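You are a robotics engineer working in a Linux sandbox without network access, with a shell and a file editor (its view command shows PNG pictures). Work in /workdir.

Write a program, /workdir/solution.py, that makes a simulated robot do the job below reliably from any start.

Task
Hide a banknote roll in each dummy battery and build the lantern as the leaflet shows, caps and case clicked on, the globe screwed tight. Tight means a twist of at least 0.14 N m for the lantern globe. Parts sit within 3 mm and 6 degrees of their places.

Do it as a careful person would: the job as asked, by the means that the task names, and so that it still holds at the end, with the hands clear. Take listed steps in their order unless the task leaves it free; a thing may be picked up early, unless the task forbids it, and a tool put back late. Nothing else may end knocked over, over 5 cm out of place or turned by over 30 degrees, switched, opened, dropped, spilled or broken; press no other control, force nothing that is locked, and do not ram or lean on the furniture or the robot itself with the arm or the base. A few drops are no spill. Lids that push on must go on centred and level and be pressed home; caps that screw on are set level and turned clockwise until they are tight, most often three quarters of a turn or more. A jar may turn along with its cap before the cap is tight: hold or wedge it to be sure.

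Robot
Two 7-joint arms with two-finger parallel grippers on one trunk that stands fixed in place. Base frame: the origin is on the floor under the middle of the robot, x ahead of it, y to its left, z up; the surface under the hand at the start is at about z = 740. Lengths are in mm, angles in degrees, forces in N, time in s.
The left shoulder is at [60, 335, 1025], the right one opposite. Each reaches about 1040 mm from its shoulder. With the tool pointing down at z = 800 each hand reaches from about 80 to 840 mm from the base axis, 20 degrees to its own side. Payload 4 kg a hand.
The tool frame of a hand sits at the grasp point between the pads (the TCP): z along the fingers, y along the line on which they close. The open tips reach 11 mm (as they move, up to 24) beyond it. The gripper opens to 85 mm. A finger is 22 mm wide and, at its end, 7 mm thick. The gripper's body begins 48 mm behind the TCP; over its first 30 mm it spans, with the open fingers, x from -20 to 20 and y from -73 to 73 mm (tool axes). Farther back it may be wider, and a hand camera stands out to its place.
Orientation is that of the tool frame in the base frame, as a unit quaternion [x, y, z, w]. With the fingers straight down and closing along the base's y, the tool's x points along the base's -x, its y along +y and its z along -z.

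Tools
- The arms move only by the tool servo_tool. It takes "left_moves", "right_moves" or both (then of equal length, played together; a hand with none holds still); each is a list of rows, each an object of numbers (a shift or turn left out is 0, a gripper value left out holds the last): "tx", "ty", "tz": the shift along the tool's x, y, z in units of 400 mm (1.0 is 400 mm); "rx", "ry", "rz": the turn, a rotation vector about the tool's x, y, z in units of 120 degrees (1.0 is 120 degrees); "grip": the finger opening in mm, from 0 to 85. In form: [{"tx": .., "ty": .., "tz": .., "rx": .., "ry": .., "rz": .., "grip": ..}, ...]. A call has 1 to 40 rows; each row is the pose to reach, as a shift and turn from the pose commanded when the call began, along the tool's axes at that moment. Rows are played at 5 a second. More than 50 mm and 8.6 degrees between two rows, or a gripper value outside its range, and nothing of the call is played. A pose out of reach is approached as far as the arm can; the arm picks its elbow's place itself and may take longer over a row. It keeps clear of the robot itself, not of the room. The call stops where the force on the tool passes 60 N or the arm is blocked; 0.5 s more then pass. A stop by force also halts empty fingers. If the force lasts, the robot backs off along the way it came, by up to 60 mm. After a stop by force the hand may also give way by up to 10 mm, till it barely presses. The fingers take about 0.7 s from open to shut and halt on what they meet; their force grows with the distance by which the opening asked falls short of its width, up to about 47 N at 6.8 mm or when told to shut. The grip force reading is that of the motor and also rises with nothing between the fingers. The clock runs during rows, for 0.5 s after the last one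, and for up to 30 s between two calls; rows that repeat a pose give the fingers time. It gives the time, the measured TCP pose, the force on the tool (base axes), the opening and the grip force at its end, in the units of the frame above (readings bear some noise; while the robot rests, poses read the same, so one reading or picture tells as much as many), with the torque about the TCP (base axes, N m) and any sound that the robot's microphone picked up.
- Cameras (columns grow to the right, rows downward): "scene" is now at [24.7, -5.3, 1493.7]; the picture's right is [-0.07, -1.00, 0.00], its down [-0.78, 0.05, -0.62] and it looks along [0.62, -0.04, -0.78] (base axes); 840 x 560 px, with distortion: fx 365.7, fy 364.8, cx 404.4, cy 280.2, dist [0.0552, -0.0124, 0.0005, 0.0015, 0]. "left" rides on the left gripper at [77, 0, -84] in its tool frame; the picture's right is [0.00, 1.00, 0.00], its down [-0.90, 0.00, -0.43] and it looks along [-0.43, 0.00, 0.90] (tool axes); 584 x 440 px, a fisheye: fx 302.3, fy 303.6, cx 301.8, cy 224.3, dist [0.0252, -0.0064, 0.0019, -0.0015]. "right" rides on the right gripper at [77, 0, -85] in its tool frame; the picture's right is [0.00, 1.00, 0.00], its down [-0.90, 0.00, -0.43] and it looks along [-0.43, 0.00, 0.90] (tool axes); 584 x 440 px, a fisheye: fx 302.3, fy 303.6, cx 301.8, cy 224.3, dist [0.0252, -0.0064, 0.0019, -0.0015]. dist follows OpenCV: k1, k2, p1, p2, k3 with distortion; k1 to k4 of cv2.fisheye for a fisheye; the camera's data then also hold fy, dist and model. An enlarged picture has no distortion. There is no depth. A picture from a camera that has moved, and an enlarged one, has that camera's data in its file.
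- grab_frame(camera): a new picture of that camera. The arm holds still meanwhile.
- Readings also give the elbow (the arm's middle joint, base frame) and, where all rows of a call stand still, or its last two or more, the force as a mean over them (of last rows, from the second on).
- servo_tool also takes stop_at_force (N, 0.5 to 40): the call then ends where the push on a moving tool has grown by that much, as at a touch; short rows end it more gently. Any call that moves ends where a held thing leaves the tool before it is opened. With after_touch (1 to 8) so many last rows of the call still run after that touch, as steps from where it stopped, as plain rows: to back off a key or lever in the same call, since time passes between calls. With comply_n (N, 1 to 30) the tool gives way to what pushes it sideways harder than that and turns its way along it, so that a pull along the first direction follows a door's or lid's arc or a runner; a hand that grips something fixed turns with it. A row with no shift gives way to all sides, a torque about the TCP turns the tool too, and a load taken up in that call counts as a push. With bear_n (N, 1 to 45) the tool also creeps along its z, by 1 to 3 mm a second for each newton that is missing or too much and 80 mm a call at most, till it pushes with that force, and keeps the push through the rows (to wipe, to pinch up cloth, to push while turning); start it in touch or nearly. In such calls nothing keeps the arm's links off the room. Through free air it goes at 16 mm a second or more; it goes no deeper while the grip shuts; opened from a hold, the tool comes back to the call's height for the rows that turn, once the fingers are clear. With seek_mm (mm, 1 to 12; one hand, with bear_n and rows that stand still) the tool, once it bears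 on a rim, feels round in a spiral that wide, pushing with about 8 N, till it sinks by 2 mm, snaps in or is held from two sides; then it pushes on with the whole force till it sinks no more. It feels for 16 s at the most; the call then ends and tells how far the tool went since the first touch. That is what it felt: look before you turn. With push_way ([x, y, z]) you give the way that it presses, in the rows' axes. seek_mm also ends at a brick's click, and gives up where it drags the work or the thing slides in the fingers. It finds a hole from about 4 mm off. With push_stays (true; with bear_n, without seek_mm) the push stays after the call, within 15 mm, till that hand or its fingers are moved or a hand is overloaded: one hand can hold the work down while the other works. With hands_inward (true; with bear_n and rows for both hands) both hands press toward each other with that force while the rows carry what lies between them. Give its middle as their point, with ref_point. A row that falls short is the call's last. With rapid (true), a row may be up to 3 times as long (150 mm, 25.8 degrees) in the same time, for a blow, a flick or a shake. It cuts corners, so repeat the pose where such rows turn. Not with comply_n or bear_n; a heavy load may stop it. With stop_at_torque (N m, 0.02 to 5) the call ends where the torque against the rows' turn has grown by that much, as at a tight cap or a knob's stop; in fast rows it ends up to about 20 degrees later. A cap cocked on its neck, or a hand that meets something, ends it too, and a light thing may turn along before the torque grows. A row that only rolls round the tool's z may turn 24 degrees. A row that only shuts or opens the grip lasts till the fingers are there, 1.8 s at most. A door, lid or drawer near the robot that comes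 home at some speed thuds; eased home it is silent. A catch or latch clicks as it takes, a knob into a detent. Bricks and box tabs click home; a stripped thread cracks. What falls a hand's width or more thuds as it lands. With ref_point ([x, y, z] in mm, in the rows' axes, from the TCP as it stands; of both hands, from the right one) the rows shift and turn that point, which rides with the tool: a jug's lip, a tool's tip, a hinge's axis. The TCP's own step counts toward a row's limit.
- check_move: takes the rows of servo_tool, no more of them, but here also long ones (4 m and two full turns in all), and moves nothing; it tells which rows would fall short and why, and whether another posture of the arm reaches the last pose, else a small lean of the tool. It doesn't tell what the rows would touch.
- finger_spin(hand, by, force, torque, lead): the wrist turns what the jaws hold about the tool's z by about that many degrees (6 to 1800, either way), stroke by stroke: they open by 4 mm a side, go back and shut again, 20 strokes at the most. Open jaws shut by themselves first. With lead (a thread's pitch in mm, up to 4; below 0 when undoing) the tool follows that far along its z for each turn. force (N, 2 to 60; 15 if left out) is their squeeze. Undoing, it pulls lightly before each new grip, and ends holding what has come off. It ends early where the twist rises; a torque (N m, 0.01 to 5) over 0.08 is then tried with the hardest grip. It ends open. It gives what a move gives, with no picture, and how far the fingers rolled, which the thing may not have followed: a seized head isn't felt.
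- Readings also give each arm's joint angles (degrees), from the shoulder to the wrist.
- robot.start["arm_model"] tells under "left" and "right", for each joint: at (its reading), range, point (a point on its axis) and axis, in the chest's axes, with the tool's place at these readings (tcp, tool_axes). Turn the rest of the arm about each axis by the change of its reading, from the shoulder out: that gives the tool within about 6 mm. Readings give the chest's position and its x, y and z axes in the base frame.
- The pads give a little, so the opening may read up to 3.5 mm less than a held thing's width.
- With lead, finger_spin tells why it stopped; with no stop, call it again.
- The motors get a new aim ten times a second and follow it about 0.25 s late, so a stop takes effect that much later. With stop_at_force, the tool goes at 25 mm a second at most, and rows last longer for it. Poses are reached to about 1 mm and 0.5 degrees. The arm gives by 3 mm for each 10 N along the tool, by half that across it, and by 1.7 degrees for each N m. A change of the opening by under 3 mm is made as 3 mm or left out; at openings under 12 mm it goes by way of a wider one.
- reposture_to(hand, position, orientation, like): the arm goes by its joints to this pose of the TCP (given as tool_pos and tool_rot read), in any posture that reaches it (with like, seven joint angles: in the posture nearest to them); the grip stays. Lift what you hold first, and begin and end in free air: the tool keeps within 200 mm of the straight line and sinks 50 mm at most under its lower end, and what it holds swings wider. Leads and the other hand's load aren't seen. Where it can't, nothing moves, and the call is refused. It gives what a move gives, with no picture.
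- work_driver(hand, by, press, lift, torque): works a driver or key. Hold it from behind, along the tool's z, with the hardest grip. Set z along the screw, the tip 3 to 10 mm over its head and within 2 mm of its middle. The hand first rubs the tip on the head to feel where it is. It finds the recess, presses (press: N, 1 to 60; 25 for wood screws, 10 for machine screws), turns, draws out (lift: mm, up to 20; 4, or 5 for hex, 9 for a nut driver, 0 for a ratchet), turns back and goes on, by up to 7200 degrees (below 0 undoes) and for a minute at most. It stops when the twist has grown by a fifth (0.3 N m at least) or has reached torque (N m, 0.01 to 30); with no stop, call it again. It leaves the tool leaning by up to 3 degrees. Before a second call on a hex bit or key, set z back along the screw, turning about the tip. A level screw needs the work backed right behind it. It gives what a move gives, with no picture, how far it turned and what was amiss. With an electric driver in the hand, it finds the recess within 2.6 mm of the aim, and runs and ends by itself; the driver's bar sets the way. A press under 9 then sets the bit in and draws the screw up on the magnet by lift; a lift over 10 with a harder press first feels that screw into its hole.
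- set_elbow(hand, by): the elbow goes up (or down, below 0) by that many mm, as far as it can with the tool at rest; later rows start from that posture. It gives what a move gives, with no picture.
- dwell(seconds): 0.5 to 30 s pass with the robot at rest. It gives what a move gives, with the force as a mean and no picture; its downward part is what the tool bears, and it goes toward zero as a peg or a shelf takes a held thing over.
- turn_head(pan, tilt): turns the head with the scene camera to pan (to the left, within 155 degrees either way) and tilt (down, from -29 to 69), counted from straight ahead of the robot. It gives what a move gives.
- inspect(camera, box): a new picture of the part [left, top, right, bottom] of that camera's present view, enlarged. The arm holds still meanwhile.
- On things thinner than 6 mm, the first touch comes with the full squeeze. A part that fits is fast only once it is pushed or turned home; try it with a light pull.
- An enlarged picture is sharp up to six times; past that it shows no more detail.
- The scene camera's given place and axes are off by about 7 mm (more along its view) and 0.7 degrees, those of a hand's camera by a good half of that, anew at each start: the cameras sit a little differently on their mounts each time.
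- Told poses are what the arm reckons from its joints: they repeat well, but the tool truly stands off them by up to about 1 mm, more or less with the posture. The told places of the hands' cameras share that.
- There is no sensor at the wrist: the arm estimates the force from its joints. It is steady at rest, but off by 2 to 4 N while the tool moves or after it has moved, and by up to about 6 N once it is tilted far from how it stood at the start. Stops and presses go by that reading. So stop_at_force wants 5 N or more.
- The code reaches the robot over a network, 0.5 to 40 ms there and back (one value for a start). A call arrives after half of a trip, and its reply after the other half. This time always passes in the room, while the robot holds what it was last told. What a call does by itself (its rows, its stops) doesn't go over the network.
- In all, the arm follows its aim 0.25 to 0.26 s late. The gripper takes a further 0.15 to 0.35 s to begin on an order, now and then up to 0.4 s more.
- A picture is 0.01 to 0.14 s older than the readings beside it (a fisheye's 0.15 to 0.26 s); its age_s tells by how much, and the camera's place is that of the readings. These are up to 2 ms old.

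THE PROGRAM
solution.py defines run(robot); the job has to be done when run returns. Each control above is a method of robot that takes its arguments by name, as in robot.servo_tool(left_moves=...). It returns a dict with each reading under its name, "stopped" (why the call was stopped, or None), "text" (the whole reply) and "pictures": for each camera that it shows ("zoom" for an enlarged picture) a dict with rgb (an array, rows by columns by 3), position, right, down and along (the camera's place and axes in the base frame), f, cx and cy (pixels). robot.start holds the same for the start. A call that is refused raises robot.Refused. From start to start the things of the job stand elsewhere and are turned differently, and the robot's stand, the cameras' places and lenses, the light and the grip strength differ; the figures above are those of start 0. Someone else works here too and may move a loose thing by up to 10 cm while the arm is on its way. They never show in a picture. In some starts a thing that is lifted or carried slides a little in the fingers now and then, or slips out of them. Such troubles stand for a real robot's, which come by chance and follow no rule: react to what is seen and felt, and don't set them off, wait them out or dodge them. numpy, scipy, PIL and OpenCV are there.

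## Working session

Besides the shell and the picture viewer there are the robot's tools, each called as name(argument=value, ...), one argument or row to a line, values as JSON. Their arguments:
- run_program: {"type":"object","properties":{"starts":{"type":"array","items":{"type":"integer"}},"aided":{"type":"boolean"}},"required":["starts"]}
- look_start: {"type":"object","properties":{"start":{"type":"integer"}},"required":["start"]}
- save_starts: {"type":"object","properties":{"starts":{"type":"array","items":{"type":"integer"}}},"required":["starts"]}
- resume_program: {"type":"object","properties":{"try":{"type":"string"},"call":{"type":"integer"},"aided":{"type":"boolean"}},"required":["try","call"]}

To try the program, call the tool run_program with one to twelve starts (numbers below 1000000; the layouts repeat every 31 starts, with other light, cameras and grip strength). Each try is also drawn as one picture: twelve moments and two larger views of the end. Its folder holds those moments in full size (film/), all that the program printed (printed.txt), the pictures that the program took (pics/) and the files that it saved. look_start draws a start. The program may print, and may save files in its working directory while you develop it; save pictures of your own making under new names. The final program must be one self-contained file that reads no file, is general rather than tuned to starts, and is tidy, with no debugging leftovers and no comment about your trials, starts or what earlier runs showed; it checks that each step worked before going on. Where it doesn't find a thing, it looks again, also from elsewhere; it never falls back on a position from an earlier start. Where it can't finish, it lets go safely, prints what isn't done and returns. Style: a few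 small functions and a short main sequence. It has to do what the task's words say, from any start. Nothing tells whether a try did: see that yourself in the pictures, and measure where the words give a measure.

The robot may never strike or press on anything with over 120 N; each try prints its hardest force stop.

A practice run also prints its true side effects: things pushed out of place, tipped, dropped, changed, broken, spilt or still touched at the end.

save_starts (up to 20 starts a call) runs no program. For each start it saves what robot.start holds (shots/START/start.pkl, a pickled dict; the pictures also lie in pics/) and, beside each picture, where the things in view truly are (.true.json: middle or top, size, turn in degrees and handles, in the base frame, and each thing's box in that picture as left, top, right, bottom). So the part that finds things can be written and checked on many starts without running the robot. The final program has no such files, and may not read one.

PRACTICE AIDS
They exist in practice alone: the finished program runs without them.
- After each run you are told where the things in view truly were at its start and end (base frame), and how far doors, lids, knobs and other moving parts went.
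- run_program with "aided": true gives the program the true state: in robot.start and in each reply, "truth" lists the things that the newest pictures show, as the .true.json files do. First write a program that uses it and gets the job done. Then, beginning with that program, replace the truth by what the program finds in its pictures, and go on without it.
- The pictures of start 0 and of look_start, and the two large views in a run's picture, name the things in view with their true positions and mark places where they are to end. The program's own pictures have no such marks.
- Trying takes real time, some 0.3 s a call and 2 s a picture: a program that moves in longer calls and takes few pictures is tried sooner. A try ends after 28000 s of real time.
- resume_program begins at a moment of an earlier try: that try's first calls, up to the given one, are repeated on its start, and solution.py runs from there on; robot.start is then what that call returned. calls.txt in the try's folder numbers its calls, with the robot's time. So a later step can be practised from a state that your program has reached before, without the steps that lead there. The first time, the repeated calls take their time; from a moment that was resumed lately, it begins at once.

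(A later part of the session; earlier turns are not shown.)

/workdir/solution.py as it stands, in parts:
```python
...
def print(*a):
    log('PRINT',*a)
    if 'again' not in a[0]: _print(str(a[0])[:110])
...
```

run_program(
  starts=[842750,287728,362051,231426,275293,227186,866562,985516,147900,327941],
  aided=true,
)

```text
start 842750: the program ran to its end; ended at 1355 s after 864 calls; force stops 0; side effects: none; picture: runs/077_start842750/film.png
truly, at the start (base frame, mm): dummy battery middle [632.0, -198.0, 777.0], turned -3.0 degrees; pink banknote roll middle [758.0, -129.0, 780.0], turned 13.0 degrees; dummy battery middle [603.0, 40.0, 777.0], turned 84.0 degrees; pink banknote roll middle [672.0, 94.0, 780.0], turned -63.0 degrees; battery cap middle [529.0, 33.0, 759.0], turned 28.0 degrees; battery cap middle [614.0, 154.0, 759.0], turned 60.0 degrees; lantern case middle [744.0, -223.0, 771.0], turned 33.0 degrees; lantern globe middle [659.0, -354.0, 776.0], turned -66.0 degrees; lantern foot middle [658.0, -100.0, 765.0], turned -90.0 degrees; red parts board middle [648.0, -100.0, 748.0], turned -90.0 degrees
truly, at the end (base frame, mm): dummy battery middle [658.0, -119.0, 789.0], turned -12.0 degrees; dummy battery middle [658.0, -80.0, 789.0], turned 101.0 degrees; pink banknote roll middle [657.0, -80.0, 795.0], turned -67.0 degrees; battery cap middle [658.0, -80.0, 823.0], turned 20.0 degrees; battery cap middle [658.0, -119.0, 823.0], turned 56.0 degrees; lantern case middle [658.0, -100.0, 818.0], turned -90.0 degrees; lantern globe middle [658.0, -100.0, 884.0], turned -90.0 degrees
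The lantern is built.

start 287728: the program ran to its end; ended at 1407 s after 929 calls; force stops 0; side effects: none; picture: runs/077_start287728/film.png
truly, at the start (base frame, mm): dummy battery middle [609.0, -141.0, 777.0], turned 170.0 degrees; pink banknote roll middle [614.0, 45.0, 780.0], turned -123.0 degrees; dummy battery middle [711.0, 93.0, 777.0], turned 125.0 degrees; pink banknote roll middle [765.0, 128.0, 780.0], turned 146.0 degrees; battery cap middle [635.0, 194.0, 759.0], turned -154.0 degrees; battery cap middle [542.0, -14.0, 759.0], turned 156.0 degrees; lantern case middle [733.0, -177.0, 771.0], turned 26.0 degrees; lantern globe middle [556.0, -231.0, 776.0], turned -173.0 degrees; lantern foot middle [658.0, -50.0, 765.0], turned -90.0 degrees; red parts board middle [648.0, -50.0, 748.0], turned -90.0 degrees
truly, at the end (base frame, mm): dummy battery middle [658.0, -69.0, 789.0], turned 165.0 degrees; pink banknote roll middle [657.0, -30.0, 795.0], turned -127.0 degrees; dummy battery middle [657.0, -30.0, 789.0], turned 136.0 degrees; pink banknote roll middle [658.0, -69.0, 795.0], turned 112.0 degrees; battery cap middle [658.0, -69.0, 823.0], turned -139.0 degrees; battery cap middle [657.0, -30.0, 823.0], turned 142.0 degrees; lantern case middle [658.0, -49.0, 818.0], turned 89.0 degrees; lantern globe middle [658.0, -49.0, 883.0], turned 89.0 degrees
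The lantern is built.

start 362051: the program ran to its end; ended at 1500 s after 1051 calls; force stops 0; side effects: none; picture: runs/077_start362051/film.png
truly, at the start (base frame, mm): dummy battery middle [709.0, 34.0, 777.0], turned 158.0 degrees; pink banknote roll middle [590.0, -292.0, 780.0], turned -154.0 degrees; dummy battery middle [708.0, -72.0, 777.0], turned -60.0 degrees; pink banknote roll middle [686.0, -17.0, 780.0], turned -111.0 degrees; battery cap middle [533.0, 187.0, 757.0], turned -3.0 degrees; battery cap middle [499.0, -103.0, 759.0], turned 89.0 degrees; lantern case middle [555.0, -225.0, 771.0], turned 4.0 degrees; lantern globe middle [487.0, -39.0, 776.0], turned 8.0 degrees; lantern foot middle [608.0, -100.0, 765.0], turned -90.0 degrees; red parts board middle [598.0, -100.0, 748.0], turned -90.0 degrees
truly, at the end (base frame, mm): dummy battery middle [607.0, -119.0, 789.0], turned -175.0 degrees; pink banknote roll middle [607.0, -120.0, 795.0], turned -162.0 degrees; dummy battery middle [607.0, -80.0, 789.0], turned -52.0 degrees; pink banknote roll middle [608.0, -80.0, 795.0], turned -115.0 degrees; battery cap middle [607.0, -80.0, 823.0], turned 0.0 degrees; battery cap middle [607.0, -119.0, 823.0], turned 75.0 degrees; lantern case middle [608.0, -100.0, 818.0], turned 90.0 degrees; lantern globe middle [608.0, -100.0, 884.0], turned -90.0 degrees
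The lantern is built.

start 231426: the program ran to its end; ended at 1435 s after 976 calls; force stops 0; side effects: none; picture: runs/077_start231426/film.png
truly, at the start (base frame, mm): dummy battery middle [686.0, 37.0, 777.0], turned -13.0 degrees; pink banknote roll middle [556.0, 217.0, 780.0], turned -1.0 degrees; dummy battery middle [683.0, -22.0, 777.0], turned 75.0 degrees; pink banknote roll middle [690.0, 203.0, 780.0], turned 142.0 degrees; battery cap middle [484.0, 27.0, 759.0], turned -79.0 degrees; battery cap middle [477.0, 292.0, 755.0], turned 25.0 degrees; lantern case middle [656.0, -188.0, 771.0], turned 85.0 degrees; lantern globe middle [507.0, -97.0, 776.0], turned -4.0 degrees; lantern foot middle [608.0, 0.0, 765.0], turned -90.0 degrees; red parts board middle [598.0, 0.0, 748.0], turned -90.0 degrees
truly, at the end (base frame, mm): dummy battery middle [608.0, 20.0, 789.0], turned 1.0 degrees; pink banknote roll middle [608.0, 20.0, 795.0], turned -11.0 degrees; dummy battery middle [608.0, -20.0, 789.0], turned 76.0 degrees; pink banknote roll middle [608.0, -19.0, 795.0], turned 143.0 degrees; battery cap middle [608.0, 20.0, 823.0], turned -100.0 degrees; battery cap middle [608.0, -20.0, 823.0], turned 38.0 degrees; lantern case middle [608.0, 0.0, 818.0], turned -90.0 degrees; lantern globe middle [608.0, 0.0, 884.0], turned 91.0 degrees
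The lantern is built.

start 275293: the program ran to its end; ended at 886 s after 580 calls; force stops 0; side effects: none; picture: runs/077_start275293/film.png
truly, at the start (base frame, mm): dummy battery middle [678.0, -141.0, 777.0], turned -139.0 degrees; pink banknote roll middle [715.0, 98.0, 780.0], turned -91.0 degrees; dummy battery middle [588.0, 165.0, 777.0], turned -146.0 degrees; pink banknote roll middle [718.0, 1.0, 780.0], turned -113.0 degrees; battery cap middle [477.0, 233.0, 759.0], turned -33.0 degrees; battery cap middle [593.0, 248.0, 759.0], turned -99.0 degrees; lantern case middle [587.0, -193.0, 771.0], turned -121.0 degrees; lantern globe middle [514.0, 62.0, 776.0], turned 11.0 degrees; lantern foot middle [608.0, 0.0, 765.0], turned -90.0 degrees; red parts board middle [598.0, 0.0, 748.0], turned -90.0 degrees; lantern leaflet middle [864.0, -23.0, 873.0], turned -92.0 degrees
truly, at the end (base frame, mm): dummy battery middle [608.0, -18.0, 789.0], turned -141.0 degrees; pink banknote roll middle [608.0, -18.0, 795.0], turned -93.0 degrees; dummy battery middle [608.0, 20.0, 789.0], turned -150.0 degrees; battery cap middle [608.0, -18.0, 823.0], turned -21.0 degrees; battery cap middle [608.0, 20.0, 823.0], turned -106.0 degrees; lantern case middle [608.0, 1.0, 818.0], turned -89.0 degrees; lantern globe middle [608.0, 1.0, 884.0], turned -94.0 degrees
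The lantern is built.

start 227186: the program ran to its end; ended at 1066 s after 687 calls; force stops 0; side effects: none; picture: runs/077_start227186/film.png
truly, at the start (base frame, mm): dummy battery middle [689.0, 102.0, 777.0], turned 77.0 degrees; pink banknote roll middle [609.0, -84.0, 780.0], turned -88.0 degrees; dummy battery middle [710.0, 185.0, 777.0], turned 151.0 degrees; pink banknote roll middle [641.0, 185.0, 780.0], turned 116.0 degrees; battery cap middle [483.0, -103.0, 759.0], turned -6.0 degrees; battery cap middle [522.0, 91.0, 759.0], turned 73.0 degrees; lantern case middle [666.0, -198.0, 771.0], turned -49.0 degrees; lantern globe middle [544.0, -256.0, 776.0], turned 18.0 degrees; lantern foot middle [608.0, 0.0, 765.0], turned -90.0 degrees; red parts board middle [598.0, 0.0, 748.0], turned -90.0 degrees
truly, at the end (base frame, mm): dummy battery middle [608.0, 20.0, 789.0], turned 74.0 degrees; pink banknote roll middle [608.0, -19.0, 795.0], turned -92.0 degrees; dummy battery middle [608.0, -19.0, 789.0], turned 101.0 degrees; pink banknote roll middle [607.0, 19.0, 795.0], turned 115.0 degrees; battery cap middle [608.0, -19.0, 823.0], turned 43.0 degrees; battery cap middle [608.0, 20.0, 823.0], turned 58.0 degrees; lantern case middle [608.0, 0.0, 818.0], turned -90.0 degrees; lantern globe middle [608.0, 0.0, 884.0], turned -90.0 degrees
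The lantern is built.

start 866562: the program ran to its end; ended at 1096 s after 711 calls; force stops 0; side effects: none; picture: runs/077_start866562/film.png
truly, at the start (base frame, mm): dummy battery middle [695.0, 157.0, 777.0], turned -10.0 degrees; pink banknote roll middle [595.0, -120.0, 780.0], turned -7.0 degrees; dummy battery middle [703.0, 235.0, 777.0], turned -40.0 degrees; pink banknote roll middle [552.0, 239.0, 780.0], turned -149.0 degrees; battery cap middle [617.0, 342.0, 755.0], turned -69.0 degrees; battery cap middle [457.0, 36.0, 756.0], turned 96.0 degrees; lantern case middle [674.0, -94.0, 771.0], turned 18.0 degrees; lantern globe middle [550.0, -51.0, 776.0], turned -10.0 degrees; lantern foot middle [608.0, 50.0, 765.0], turned -90.0 degrees; red parts board middle [598.0, 50.0, 748.0], turned -90.0 degrees
truly, at the end (base frame, mm): dummy battery middle [608.0, 70.0, 789.0], turned -18.0 degrees; pink banknote roll middle [608.0, 31.0, 795.0], turned -14.0 degrees; dummy battery middle [608.0, 31.0, 789.0], turned -50.0 degrees; pink banknote roll middle [608.0, 69.0, 795.0], turned -158.0 degrees; battery cap middle [608.0, 70.0, 823.0], turned -83.0 degrees; battery cap middle [608.0, 31.0, 823.0], turned 149.0 degrees; lantern case middle [608.0, 50.0, 818.0], turned -90.0 degrees; lantern globe middle [608.0, 50.0, 884.0], turned 89.0 degrees
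The lantern is built.

start 985516: the program ran to its end; ended at 948 s after 606 calls; force stops 0; side effects: none; picture: runs/077_start985516/film.png
truly, at the start (base frame, mm): dummy battery middle [751.0, 204.0, 777.0], turned 8.0 degrees; pink banknote roll middle [619.0, 316.0, 780.0], turned -9.0 degrees; dummy battery middle [714.0, 268.0, 777.0], turned -112.0 degrees; pink banknote roll middle [610.0, 273.0, 780.0], turned -127.0 degrees; battery cap middle [526.0, 345.0, 759.0], turned 139.0 degrees; battery cap middle [714.0, 391.0, 756.0], turned 100.0 degrees; lantern case middle [712.0, -29.0, 771.0], turned -93.0 degrees; lantern globe middle [527.0, -78.0, 776.0], turned 72.0 degrees; lantern foot middle [658.0, 100.0, 765.0], turned -90.0 degrees; red parts board middle [648.0, 100.0, 748.0], turned -90.0 degrees
truly, at the end (base frame, mm): dummy battery middle [659.0, 120.0, 789.0], turned -2.0 degrees; pink banknote roll middle [659.0, 80.0, 795.0], turned -18.0 degrees; dummy battery middle [659.0, 81.0, 789.0], turned -123.0 degrees; pink banknote roll middle [659.0, 119.0, 795.0], turned -136.0 degrees; battery cap middle [659.0, 120.0, 823.0], turned 125.0 degrees; battery cap middle [659.0, 81.0, 823.0], turned 56.0 degrees; lantern case middle [659.0, 101.0, 818.0], turned 90.0 degrees; lantern globe middle [659.0, 101.0, 884.0], turned 90.0 degrees
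The lantern is built.

start 147900: the program ran to its end; ended at 2347 s after 1506 calls; force stops 0; side effects: none; picture: runs/077_start147900/film.png
truly, at the start (base frame, mm): dummy battery middle [672.0, -222.0, 777.0], turned -133.0 degrees; pink banknote roll middle [722.0, -42.0, 780.0], turned 76.0 degrees; dummy battery middle [718.0, 200.0, 777.0], turned -90.0 degrees; pink banknote roll middle [619.0, 146.0, 780.0], turned 79.0 degrees; battery cap middle [560.0, -70.0, 759.0], turned 20.0 degrees; battery cap middle [643.0, 278.0, 759.0], turned 92.0 degrees; lantern case middle [722.0, -113.0, 771.0], turned -112.0 degrees; lantern globe middle [528.0, -203.0, 776.0], turned -96.0 degrees; lantern foot middle [658.0, 0.0, 765.0], turned -90.0 degrees; red parts board middle [648.0, 0.0, 748.0], turned -90.0 degrees
truly, at the end (base frame, mm): dummy battery middle [658.0, -19.0, 789.0], turned -138.0 degrees; pink banknote roll middle [659.0, -18.0, 795.0], turned 81.0 degrees; dummy battery middle [658.0, 20.0, 789.0], turned 145.0 degrees; pink banknote roll middle [658.0, 19.0, 795.0], turned 72.0 degrees; battery cap middle [658.0, -19.0, 823.0], turned 162.0 degrees; battery cap middle [658.0, 20.0, 823.0], turned 71.0 degrees; lantern case middle [658.0, 1.0, 818.0], turned 90.0 degrees; lantern globe middle [658.0, 1.0, 884.0], turned 90.0 degrees
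The lantern is built.

start 327941: the program ran to its end; ended at 1008 s after 624 calls; force stops 0; side effects: none; picture: runs/077_start327941/film.png
truly, at the start (base frame, mm): dummy battery middle [599.0, 108.0, 777.0], turned -4.0 degrees; pink banknote roll middle [690.0, -130.0, 780.0], turned -140.0 degrees; dummy battery middle [702.0, 167.0, 777.0], turned 156.0 degrees; pink banknote roll middle [694.0, -64.0, 780.0], turned -110.0 degrees; battery cap middle [491.0, 227.0, 759.0], turned -75.0 degrees; battery cap middle [530.0, -126.0, 759.0], turned 164.0 degrees; lantern case middle [693.0, -259.0, 771.0], turned 52.0 degrees; lantern globe middle [531.0, -276.0, 776.0], turned 159.0 degrees; lantern foot middle [608.0, -50.0, 765.0], turned -90.0 degrees; red parts board middle [598.0, -50.0, 748.0], turned -90.0 degrees
truly, at the end (base frame, mm): dummy battery middle [607.0, -30.0, 789.0], turned 12.0 degrees; pink banknote roll middle [608.0, -30.0, 795.0], turned -143.0 degrees; dummy battery middle [608.0, -69.0, 789.0], turned 147.0 degrees; pink banknote roll middle [608.0, -69.0, 795.0], turned -109.0 degrees; battery cap middle [607.0, -30.0, 823.0], turned -68.0 degrees; battery cap middle [608.0, -69.0, 823.0], turned -179.0 degrees; lantern case middle [608.0, -49.0, 818.0], turned 90.0 degrees; lantern globe middle [608.0, -49.0, 884.0], turned 90.0 degrees
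The lantern is built.
```

```bash
cd /workdir; grep -c DROP runs/077*/log.txt | cut -d: -f2 | tr '\n' ' '; cat runs/077*/log.txt | grep PRINT | cut -c12-100 | sort | uniq -c; grep -h "hardest\|Traceback" runs/077*/log.txt | head; cat src/*.py > solution.py; cp solution.py final_078.py; python3 -m pyflakes solution.py 2>/dev/null; sed -n 1,18p solution.py; grep -n "truth\|open(\|pickle" solution.py; python3 -c "
import random,os
random.seed(78)
S=[31*random.randrange(1000,32000)+l for l in random.sample(range(31),12)]
used={d.split('start')[1] for d in os.listdir('runs')}
print(S,[s%31 for s in S],[s for s in S if str(s) in used])"
```

```text
20 6 10 0 10 1 10 6 4 2      10 The lantern is built.
     72 Trying again: a part has slipped out of the fingers.
      2 Trying again: no hand can grip the case.
      1 Trying again: the cap has moved.
      1 Trying again: the case has moved.
      1 Trying again: the globe has moved.
"""Builds the lantern of the leaflet: batteries, banknote rolls, caps, case, globe.

Lengths are in mm, angles in degrees, poses are 4x4 matrices. A part's frame has its origin in the middle of its
underside and z along its axis. The frame of the bench lies on the jig that holds the lantern's foot.
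"""
import re
from contextlib import suppress
from dataclasses import dataclass
from functools import cached_property, lru_cache, partial
from itertools import islice, product

import cv2
import numpy as np
from numpy.linalg import inv, norm
from scipy.optimize import least_squares, minimize
from scipy.spatial.transform import Rotation


[930212, 692732, 438033, 815402, 704775, 222696, 968014, 738600, 509591, 415804, 585548, 40552] [26, 6, 3, 9, 21, 23, 8, 25, 13, 1, 20, 4] []
```

run_program(
  starts=[930212,692732,438033,815402,704775,222696,968014,738600,509591,415804,585548,40552],
)

```text
start 930212: the program ran to its end; ended at 918 s after 587 calls; force stops 0; side effects: none; picture: runs/078_start930212/film.png
truly, at the start (base frame, mm): dummy battery middle [751.0, 204.0, 777.0], turned 8.0 degrees; pink banknote roll middle [619.0, 316.0, 780.0], turned -9.0 degrees; dummy battery middle [714.0, 268.0, 777.0], turned -112.0 degrees; pink banknote roll middle [610.0, 273.0, 780.0], turned -127.0 degrees; battery cap middle [526.0, 345.0, 759.0], turned 139.0 degrees; battery cap middle [714.0, 391.0, 756.0], turned 100.0 degrees; lantern case middle [712.0, -29.0, 771.0], turned -93.0 degrees; lantern globe middle [527.0, -78.0, 776.0], turned 72.0 degrees; lantern foot middle [658.0, 100.0, 765.0], turned -90.0 degrees; red parts board middle [648.0, 100.0, 748.0], turned -90.0 degrees
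truly, at the end (base frame, mm): dummy battery middle [658.0, 120.0, 789.0], turned -1.0 degrees; pink banknote roll middle [658.0, 80.0, 795.0], turned -14.0 degrees; dummy battery middle [658.0, 81.0, 789.0], turned -125.0 degrees; pink banknote roll middle [658.0, 119.0, 795.0], turned -135.0 degrees; battery cap middle [658.0, 120.0, 823.0], turned 135.0 degrees; battery cap middle [658.0, 81.0, 823.0], turned 47.0 degrees; lantern case middle [658.0, 100.0, 818.0], turned -91.0 degrees; lantern globe middle [658.0, 100.0, 884.0], turned 90.0 degrees
Trying again: the cap does not go down.
The lantern is built.

start 692732: the program ran to its end; ended at 901 s after 558 calls; force stops 0; side effects: none; picture: runs/078_start692732/film.png
truly, at the start (base frame, mm): dummy battery middle [741.0, 68.0, 777.0], turned 59.0 degrees; pink banknote roll middle [760.0, -111.0, 780.0], turned -117.0 degrees; dummy battery middle [682.0, 53.0, 777.0], turned 148.0 degrees; pink banknote roll middle [666.0, 123.0, 780.0], turned -72.0 degrees; battery cap middle [648.0, 206.0, 759.0], turned 113.0 degrees; battery cap middle [509.0, 148.0, 756.0], turned -111.0 degrees; lantern case middle [638.0, -162.0, 771.0], turned 112.0 degrees; lantern globe middle [581.0, -284.0, 776.0], turned 8.0 degrees; lantern foot middle [658.0, -50.0, 765.0], turned -90.0 degrees; red parts board middle [648.0, -50.0, 748.0], turned -90.0 degrees; lantern leaflet middle [906.0, -41.0, 873.0], turned -86.0 degrees
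truly, at the end (base frame, mm): dummy battery middle [659.0, -70.0, 789.0], turned 30.0 degrees; pink banknote roll middle [659.0, -70.0, 795.0], turned -130.0 degrees; dummy battery middle [659.0, -31.0, 789.0], turned 156.0 degrees; pink banknote roll middle [659.0, -30.0, 795.0], turned -72.0 degrees; battery cap middle [659.0, -70.0, 823.0], turned 130.0 degrees; battery cap middle [659.0, -31.0, 823.0], turned -33.0 degrees; lantern case middle [658.0, -50.0, 818.0], turned 90.0 degrees; lantern globe middle [658.0, -50.0, 884.0], turned 89.0 degrees
The lantern is built.

start 438033: the program ran to its end; ended at 892 s after 579 calls; force stops 0; side effects: none; picture: runs/078_start438033/film.png
truly, at the start (base frame, mm): dummy battery middle [695.0, -13.0, 777.0], turned -54.0 degrees; pink banknote roll middle [689.0, -109.0, 780.0], turned -79.0 degrees; dummy battery middle [711.0, 80.0, 777.0], turned 80.0 degrees; pink banknote roll middle [558.0, 101.0, 780.0], turned -55.0 degrees; battery cap middle [672.0, 134.0, 759.0], turned 14.0 degrees; battery cap middle [702.0, 194.0, 755.0], turned -109.0 degrees; lantern case middle [625.0, -231.0, 771.0], turned -18.0 degrees; lantern globe middle [543.0, -348.0, 776.0], turned -58.0 degrees; lantern foot middle [608.0, -100.0, 765.0], turned -90.0 degrees; red parts board middle [598.0, -100.0, 748.0], turned -90.0 degrees; lantern leaflet middle [867.0, -87.0, 873.0], turned -86.0 degrees
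truly, at the end (base frame, mm): pink banknote roll middle [609.0, -119.0, 795.0], turned -88.0 degrees; dummy battery middle [608.0, -119.0, 789.0], turned 21.0 degrees; pink banknote roll middle [607.0, -81.0, 795.0], turned -62.0 degrees; battery cap middle [608.0, -80.0, 823.0], turned 4.0 degrees; battery cap middle [608.0, -119.0, 823.0], turned 117.0 degrees; lantern case middle [608.0, -100.0, 818.0], turned -90.0 degrees; lantern globe middle [608.0, -100.0, 884.0], turned 90.0 degrees
The lantern is built.

start 815402: the program ran to its end; ended at 978 s after 625 calls; force stops 0; side effects: none; picture: runs/078_start815402/film.png
truly, at the start (base frame, mm): dummy battery middle [738.0, 83.0, 777.0], turned 9.0 degrees; pink banknote roll middle [633.0, 148.0, 780.0], turned -105.0 degrees; dummy battery middle [694.0, 221.0, 777.0], turned -80.0 degrees; pink banknote roll middle [750.0, 214.0, 780.0], turned 137.0 degrees; battery cap middle [571.0, 147.0, 759.0], turned 88.0 degrees; battery cap middle [566.0, 99.0, 759.0], turned -88.0 degrees; lantern case middle [631.0, -86.0, 771.0], turned 70.0 degrees; lantern globe middle [546.0, -178.0, 776.0], turned 102.0 degrees; lantern foot middle [658.0, 50.0, 765.0], turned -90.0 degrees; red parts board middle [648.0, 50.0, 748.0], turned -90.0 degrees; lantern leaflet middle [917.0, -26.0, 873.0], turned -85.0 degrees
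truly, at the end (base frame, mm): pink banknote roll middle [657.0, 70.0, 795.0], turned -109.0 degrees; dummy battery middle [658.0, 31.0, 789.0], turned -127.0 degrees; pink banknote roll middle [657.0, 30.0, 795.0], turned 137.0 degrees; battery cap middle [658.0, 31.0, 823.0], turned 100.0 degrees; battery cap middle [658.0, 70.0, 823.0], turned -96.0 degrees; lantern case middle [658.0, 50.0, 818.0], turned 91.0 degrees; lantern globe middle [658.0, 50.0, 884.0], turned -89.0 degrees
Trying again: the battery has moved.
Trying again: a part has slipped out of the fingers.
The lantern is built.

start 704775: the program ran to its end; ended at 892 s after 547 calls; force stops 0; side effects: none; picture: runs/078_start704775/film.png
truly, at the start (base frame, mm): dummy battery middle [650.0, 209.0, 777.0], turned 137.0 degrees; pink banknote roll middle [621.0, 89.0, 780.0], turned -32.0 degrees; dummy battery middle [706.0, 39.0, 777.0], turned -21.0 degrees; pink banknote roll middle [684.0, 119.0, 780.0], turned -176.0 degrees; battery cap middle [488.0, 94.0, 759.0], turned -68.0 degrees; battery cap middle [719.0, 254.0, 759.0], turned 159.0 degrees; lantern case middle [670.0, -219.0, 771.0], turned -4.0 degrees; lantern globe middle [471.0, -12.0, 775.0], turned -140.0 degrees; lantern foot middle [608.0, 0.0, 765.0], turned -90.0 degrees; red parts board middle [598.0, 0.0, 748.0], turned -90.0 degrees
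truly, at the end (base frame, mm): dummy battery middle [608.0, -20.0, 789.0], turned 125.0 degrees; pink banknote roll middle [609.0, 18.0, 795.0], turned -35.0 degrees; pink banknote roll middle [609.0, -20.0, 795.0], turned -174.0 degrees; battery cap middle [608.0, 18.0, 823.0], turned -56.0 degrees; battery cap middle [608.0, -20.0, 823.0], turned 146.0 degrees; lantern case middle [608.0, -1.0, 818.0], turned 90.0 degrees; lantern globe middle [608.0, 0.0, 884.0], turned -90.0 degrees
The lantern is built.

start 222696: the program ran to its end; ended at 964 s after 610 calls; force stops 0; side effects: none; picture: runs/078_start222696/film.png
truly, at the start (base frame, mm): dummy battery middle [599.0, 108.0, 777.0], turned -4.0 degrees; pink banknote roll middle [690.0, -130.0, 780.0], turned -140.0 degrees; dummy battery middle [702.0, 167.0, 777.0], turned 156.0 degrees; pink banknote roll middle [694.0, -64.0, 780.0], turned -110.0 degrees; battery cap middle [491.0, 227.0, 759.0], turned -75.0 degrees; battery cap middle [530.0, -126.0, 759.0], turned 165.0 degrees; lantern case middle [693.0, -259.0, 771.0], turned 52.0 degrees; lantern globe middle [531.0, -276.0, 776.0], turned 159.0 degrees; lantern foot middle [608.0, -50.0, 765.0], turned -90.0 degrees; red parts board middle [598.0, -50.0, 748.0], turned -90.0 degrees
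truly, at the end (base frame, mm): dummy battery middle [607.0, -30.0, 789.0], turned -10.0 degrees; pink banknote roll middle [608.0, -29.0, 795.0], turned -146.0 degrees; dummy battery middle [608.0, -69.0, 789.0], turned 147.0 degrees; battery cap middle [607.0, -30.0, 823.0], turned -15.0 degrees; battery cap middle [608.0, -69.0, 823.0], turned -174.0 degrees; lantern case middle [608.0, -50.0, 818.0], turned -89.0 degrees; lantern globe middle [608.0, -50.0, 884.0], turned 88.0 degrees
Trying again: the battery has moved.
Trying again: a part has slipped out of the fingers.
The lantern is built.

start 968014: the program ran to its end; ended at 909 s after 580 calls; force stops 0; side effects: none; picture: runs/078_start968014/film.png
truly, at the start (base frame, mm): dummy battery middle [667.0, -122.0, 777.0], turned 88.0 degrees; pink banknote roll middle [587.0, -87.0, 780.0], turned 43.0 degrees; dummy battery middle [578.0, 89.0, 777.0], turned -84.0 degrees; pink banknote roll middle [704.0, 14.0, 780.0], turned 160.0 degrees; battery cap middle [487.0, 240.0, 759.0], turned -128.0 degrees; battery cap middle [603.0, 258.0, 759.0], turned -76.0 degrees; lantern case middle [655.0, -194.0, 771.0], turned -170.0 degrees; lantern globe middle [496.0, -224.0, 776.0], turned 43.0 degrees; lantern foot middle [608.0, 0.0, 765.0], turned -90.0 degrees; red parts board middle [598.0, 0.0, 748.0], turned -90.0 degrees; lantern leaflet middle [876.0, -25.0, 873.0], turned -90.0 degrees
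truly, at the end (base frame, mm): dummy battery middle [608.0, -19.0, 789.0], turned 105.0 degrees; pink banknote roll middle [607.0, -19.0, 795.0], turned 40.0 degrees; dummy battery middle [607.0, 20.0, 789.0], turned -88.0 degrees; pink banknote roll middle [608.0, 20.0, 795.0], turned 157.0 degrees; battery cap middle [608.0, -19.0, 823.0], turned -137.0 degrees; battery cap middle [607.0, 20.0, 823.0], turned -82.0 degrees; lantern case middle [608.0, 1.0, 818.0], turned -90.0 degrees; lantern globe middle [608.0, 1.0, 884.0], turned 91.0 degrees
Trying again: the case has moved.
The lantern is built.

start 738600: the program ran to its end; ended at 1012 s after 670 calls; force stops 0; side effects: none; picture: runs/078_start738600/film.png
truly, at the start (base frame, mm): dummy battery middle [696.0, 16.0, 777.0], turned 147.0 degrees; pink banknote roll middle [618.0, 12.0, 780.0], turned 134.0 degrees; dummy battery middle [707.0, 107.0, 777.0], turned -42.0 degrees; pink banknote roll middle [609.0, 67.0, 780.0], turned -137.0 degrees; battery cap middle [486.0, -113.0, 759.0], turned 66.0 degrees; battery cap middle [489.0, -185.0, 759.0], turned -151.0 degrees; lantern case middle [615.0, -226.0, 771.0], turned -58.0 degrees; lantern globe middle [483.0, 26.0, 776.0], turned -99.0 degrees; lantern foot middle [608.0, -100.0, 765.0], turned -90.0 degrees; red parts board middle [598.0, -100.0, 748.0], turned -90.0 degrees; lantern leaflet middle [850.0, -127.0, 873.0], turned -88.0 degrees
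truly, at the end (base frame, mm): dummy battery middle [608.0, -81.0, 789.0], turned 151.0 degrees; pink banknote roll middle [608.0, -81.0, 795.0], turned 124.0 degrees; dummy battery middle [608.0, -120.0, 789.0], turned -79.0 degrees; pink banknote roll middle [608.0, -121.0, 795.0], turned -144.0 degrees; battery cap middle [608.0, -120.0, 823.0], turned 60.0 degrees; battery cap middle [608.0, -81.0, 823.0], turned -159.0 degrees; lantern case middle [608.0, -100.0, 818.0], turned -89.0 degrees; lantern globe middle [608.0, -100.0, 884.0], turned -90.0 degrees
The lantern is built.

start 509591: the program ran to its end; ended at 933 s after 624 calls; force stops 0; side effects: none; picture: runs/078_start509591/film.png
truly, at the start (base frame, mm): dummy battery middle [678.0, -141.0, 777.0], turned -139.0 degrees; pink banknote roll middle [715.0, 98.0, 780.0], turned -91.0 degrees; dummy battery middle [588.0, 165.0, 777.0], turned -146.0 degrees; pink banknote roll middle [718.0, 1.0, 780.0], turned -113.0 degrees; battery cap middle [477.0, 233.0, 759.0], turned -33.0 degrees; battery cap middle [593.0, 248.0, 759.0], turned -99.0 degrees; lantern case middle [587.0, -193.0, 771.0], turned -121.0 degrees; lantern globe middle [514.0, 62.0, 776.0], turned 11.0 degrees; lantern foot middle [608.0, 0.0, 765.0], turned -90.0 degrees; red parts board middle [598.0, 0.0, 748.0], turned -90.0 degrees; lantern leaflet middle [864.0, -23.0, 873.0], turned -92.0 degrees
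truly, at the end (base frame, mm): dummy battery middle [608.0, -20.0, 789.0], turned -150.0 degrees; pink banknote roll middle [608.0, -20.0, 795.0], turned -101.0 degrees; dummy battery middle [608.0, 19.0, 789.0], turned -161.0 degrees; battery cap middle [608.0, -20.0, 823.0], turned -51.0 degrees; battery cap middle [608.0, 19.0, 823.0], turned -88.0 degrees; lantern case middle [608.0, 0.0, 818.0], turned -91.0 degrees; lantern globe middle [608.0, 0.0, 884.0], turned -90.0 degrees
Trying again: the cap does not go down.
The lantern is built.

start 415804: the program ran to its end; ended at 994 s after 632 calls; force stops 0; side effects: none; picture: runs/078_start415804/film.png
truly, at the start (base frame, mm): dummy battery middle [732.0, 126.0, 777.0], turned -143.0 degrees; pink banknote roll middle [631.0, -174.0, 780.0], turned 41.0 degrees; dummy battery middle [624.0, 44.0, 777.0], turned -106.0 degrees; pink banknote roll middle [753.0, -83.0, 780.0], turned -134.0 degrees; battery cap middle [546.0, 215.0, 759.0], turned -29.0 degrees; battery cap middle [718.0, 241.0, 756.0], turned -87.0 degrees; lantern case middle [717.0, -174.0, 771.0], turned 73.0 degrees; lantern globe middle [523.0, -33.0, 775.0], turned 145.0 degrees; lantern foot middle [658.0, -50.0, 765.0], turned -90.0 degrees; red parts board middle [648.0, -50.0, 748.0], turned -90.0 degrees
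truly, at the end (base frame, mm): dummy battery middle [658.0, -69.0, 789.0], turned -157.0 degrees; pink banknote roll middle [658.0, -31.0, 795.0], turned 133.0 degrees; dummy battery middle [658.0, -30.0, 789.0], turned -115.0 degrees; pink banknote roll middle [658.0, -69.0, 795.0], turned -134.0 degrees; battery cap middle [658.0, -30.0, 823.0], turned -75.0 degrees; battery cap middle [658.0, -69.0, 823.0], turned 137.0 degrees; lantern case middle [658.0, -50.0, 818.0], turned -89.0 degrees; lantern globe middle [658.0, -50.0, 884.0], turned 91.0 degrees
Trying again: a part has slipped out of the fingers.
Trying again: a part has slipped out of the fingers.
The lantern is built.

start 585548: the program ran to its end; ended at 905 s after 565 calls; force stops 0; side effects: none; picture: runs/078_start585548/film.png
truly, at the start (base frame, mm): dummy battery middle [656.0, 213.0, 777.0], turned 83.0 degrees; pink banknote roll middle [569.0, 141.0, 780.0], turned 87.0 degrees; dummy battery middle [709.0, 114.0, 777.0], turned -89.0 degrees; pink banknote roll middle [686.0, 60.0, 780.0], turned 174.0 degrees; battery cap middle [492.0, 200.0, 759.0], turned -172.0 degrees; battery cap middle [485.0, 314.0, 759.0], turned 20.0 degrees; lantern case middle [563.0, -165.0, 771.0], turned -156.0 degrees; lantern globe middle [478.0, 20.0, 776.0], turned -176.0 degrees; lantern foot middle [608.0, 50.0, 765.0], turned -90.0 degrees; red parts board middle [598.0, 50.0, 748.0], turned -90.0 degrees
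truly, at the end (base frame, mm): dummy battery middle [608.0, 30.0, 789.0], turned 77.0 degrees; pink banknote roll middle [608.0, 30.0, 795.0], turned 89.0 degrees; dummy battery middle [607.0, 69.0, 789.0], turned -92.0 degrees; pink banknote roll middle [607.0, 69.0, 795.0], turned 170.0 degrees; battery cap middle [607.0, 69.0, 823.0], turned -157.0 degrees; battery cap middle [608.0, 30.0, 823.0], turned 28.0 degrees; lantern case middle [608.0, 50.0, 818.0], turned -90.0 degrees; lantern globe middle [608.0, 50.0, 884.0], turned -89.0 degrees
Trying again: the cap has moved.
The lantern is built.

start 40552: the program ran to its end; ended at 1048 s after 675 calls; force stops 0; side effects: none; picture: runs/078_start40552/film.png
truly, at the start (base frame, mm): dummy battery middle [669.0, 107.0, 777.0], turned -132.0 degrees; pink banknote roll middle [683.0, 56.0, 780.0], turned -168.0 degrees; dummy battery middle [677.0, 183.0, 777.0], turned -147.0 degrees; pink banknote roll middle [566.0, 143.0, 780.0], turned 39.0 degrees; battery cap middle [495.0, 229.0, 759.0], turned 40.0 degrees; battery cap middle [645.0, 279.0, 759.0], turned -143.0 degrees; lantern case middle [669.0, -129.0, 771.0], turned -23.0 degrees; lantern globe middle [328.0, -148.0, 768.0], turned 20.0 degrees; lantern foot middle [608.0, 0.0, 765.0], turned -90.0 degrees; red parts board middle [598.0, 0.0, 748.0], turned -90.0 degrees
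truly, at the end (base frame, mm): dummy battery middle [608.0, 20.0, 789.0], turned -127.0 degrees; dummy battery middle [607.0, -19.0, 789.0], turned -175.0 degrees; pink banknote roll middle [608.0, -19.0, 795.0], turned 41.0 degrees; battery cap middle [608.0, 20.0, 823.0], turned 50.0 degrees; battery cap middle [607.0, -19.0, 823.0], turned -157.0 degrees; lantern case middle [608.0, 0.0, 818.0], turned -91.0 degrees; lantern globe middle [608.0, 0.0, 884.0], turned -90.0 degrees
Trying again: a part has slipped out of the fingers.
Trying again: the battery does not go down.
Trying again: a part has slipped out of the fingers.
The lantern is built.
```

```bash
cd /workdir; cat dev/chk.py; python3 dev/chk.py '078'; cmp solution.py final_078.py && echo same
```

```text
import cv2,json,numpy as np,glob,sys
B={26:(658,100),27:(658,-50),28:(658,-50),29:(608,-100),30:(658,0),21:(608,0),22:(658,0),20:(608,50),5:(608,-100),16:(608,0),3:(608,-100),8:(608,0),9:(658,50),13:(608,0),
   7:(658,-50),19:(608,50),18:(608,0),4:(608,0),10:(608,-100),2:(608,-100),23:(608,-50),24:(658,-50),25:(608,-100)}
ims=[]
for d in sorted(glob.glob(f'runs/{sys.argv[1]}_start*')):
    s=int(d.split('start')[1]); P=np.array([*B.get(s%31,(630,0)),800.]); best=(-1,None)
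    for f in sorted(glob.glob(d+'/pics/*zoom.png')):
        j=json.load(open(f[:-3]+'json'))
        if j['position'][2]<1400: continue
        im=cv2.imread(f); q=P-j['position']; z=q@j['along']; u=j['cx']+j['f']*(q@j['right'])/z; v=j['cy']+j['f']*(q@j['down'])/z
        k=70/(j['f']*65/z); c=cv2.warpAffine(im,np.array([[k,0,70-k*u],[0,k,70-k*v]]),(140,140))
        m=np.log(c[25:80,30:110].astype(float)+4); w=m[...,2]-m[...,1]; n=((w>.1)&(m[...,0]-m[...,1]>-.15)&(m[...,2]>np.log(np.median(c[:10,:,2])*1.15))).sum()
        if n>best[0]: best=n,c
    c=best[1]; cv2.putText(c,str(s),(3,14),0,.5,(0,255,255)); ims.append(c)
ims+=[0*ims[0]]*(-len(ims)%8)
cv2.imwrite('pics/m.png',np.vstack([np.hstack(ims[i:i+8]) for i in range(0,len(ims),8)]))
same
```

View /workdir/pics/m.png

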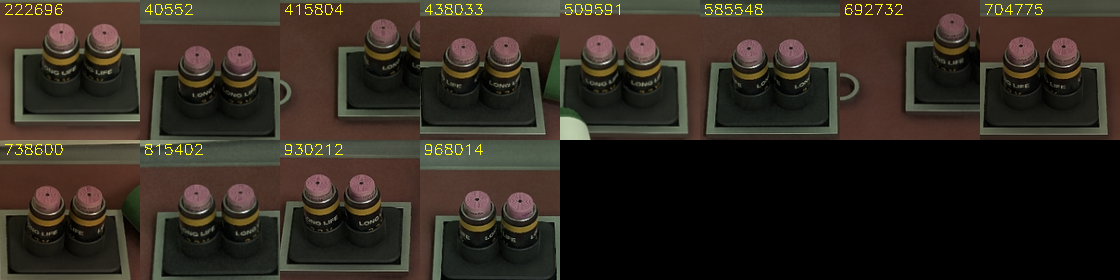

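```bash
cd /workdir && python3 - <<'E'
import cv2,glob,numpy as np
ims=[]
for d in sorted(glob.glob('runs/078_start*')):
    f=sorted(glob.glob(d+'/film/11_*'))[0]; im=cv2.imread(f); h,w=im.shape[:2]
    c=cv2.resize(im,(360,int(360*h/w))); cv2.putText(c,d.split('start')[1],(3,14),0,.5,(0,255,255)); ims.append(c)
cv2.imwrite('pics/m.png',np.vstack([np.hstack(ims[i:i+4]) for i in range(0,12,4)]))
E
grep -n "#" solution.py | grep -v "# ----" | cut -c1-150 | sed 's/  */ /g' | grep -i "start\|run\|tri\|debug"; wc -l solution.py
```

```text
1299 solution.py
```

View /workdir/pics/m.png

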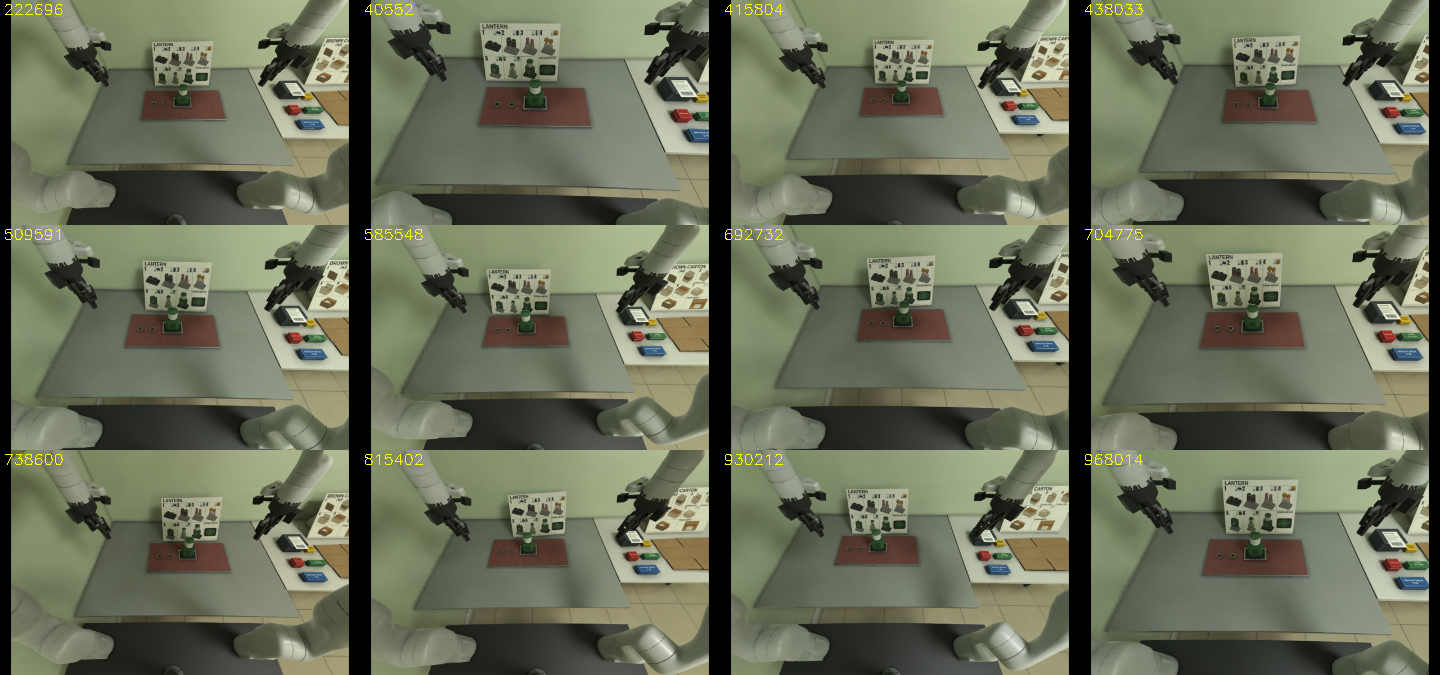

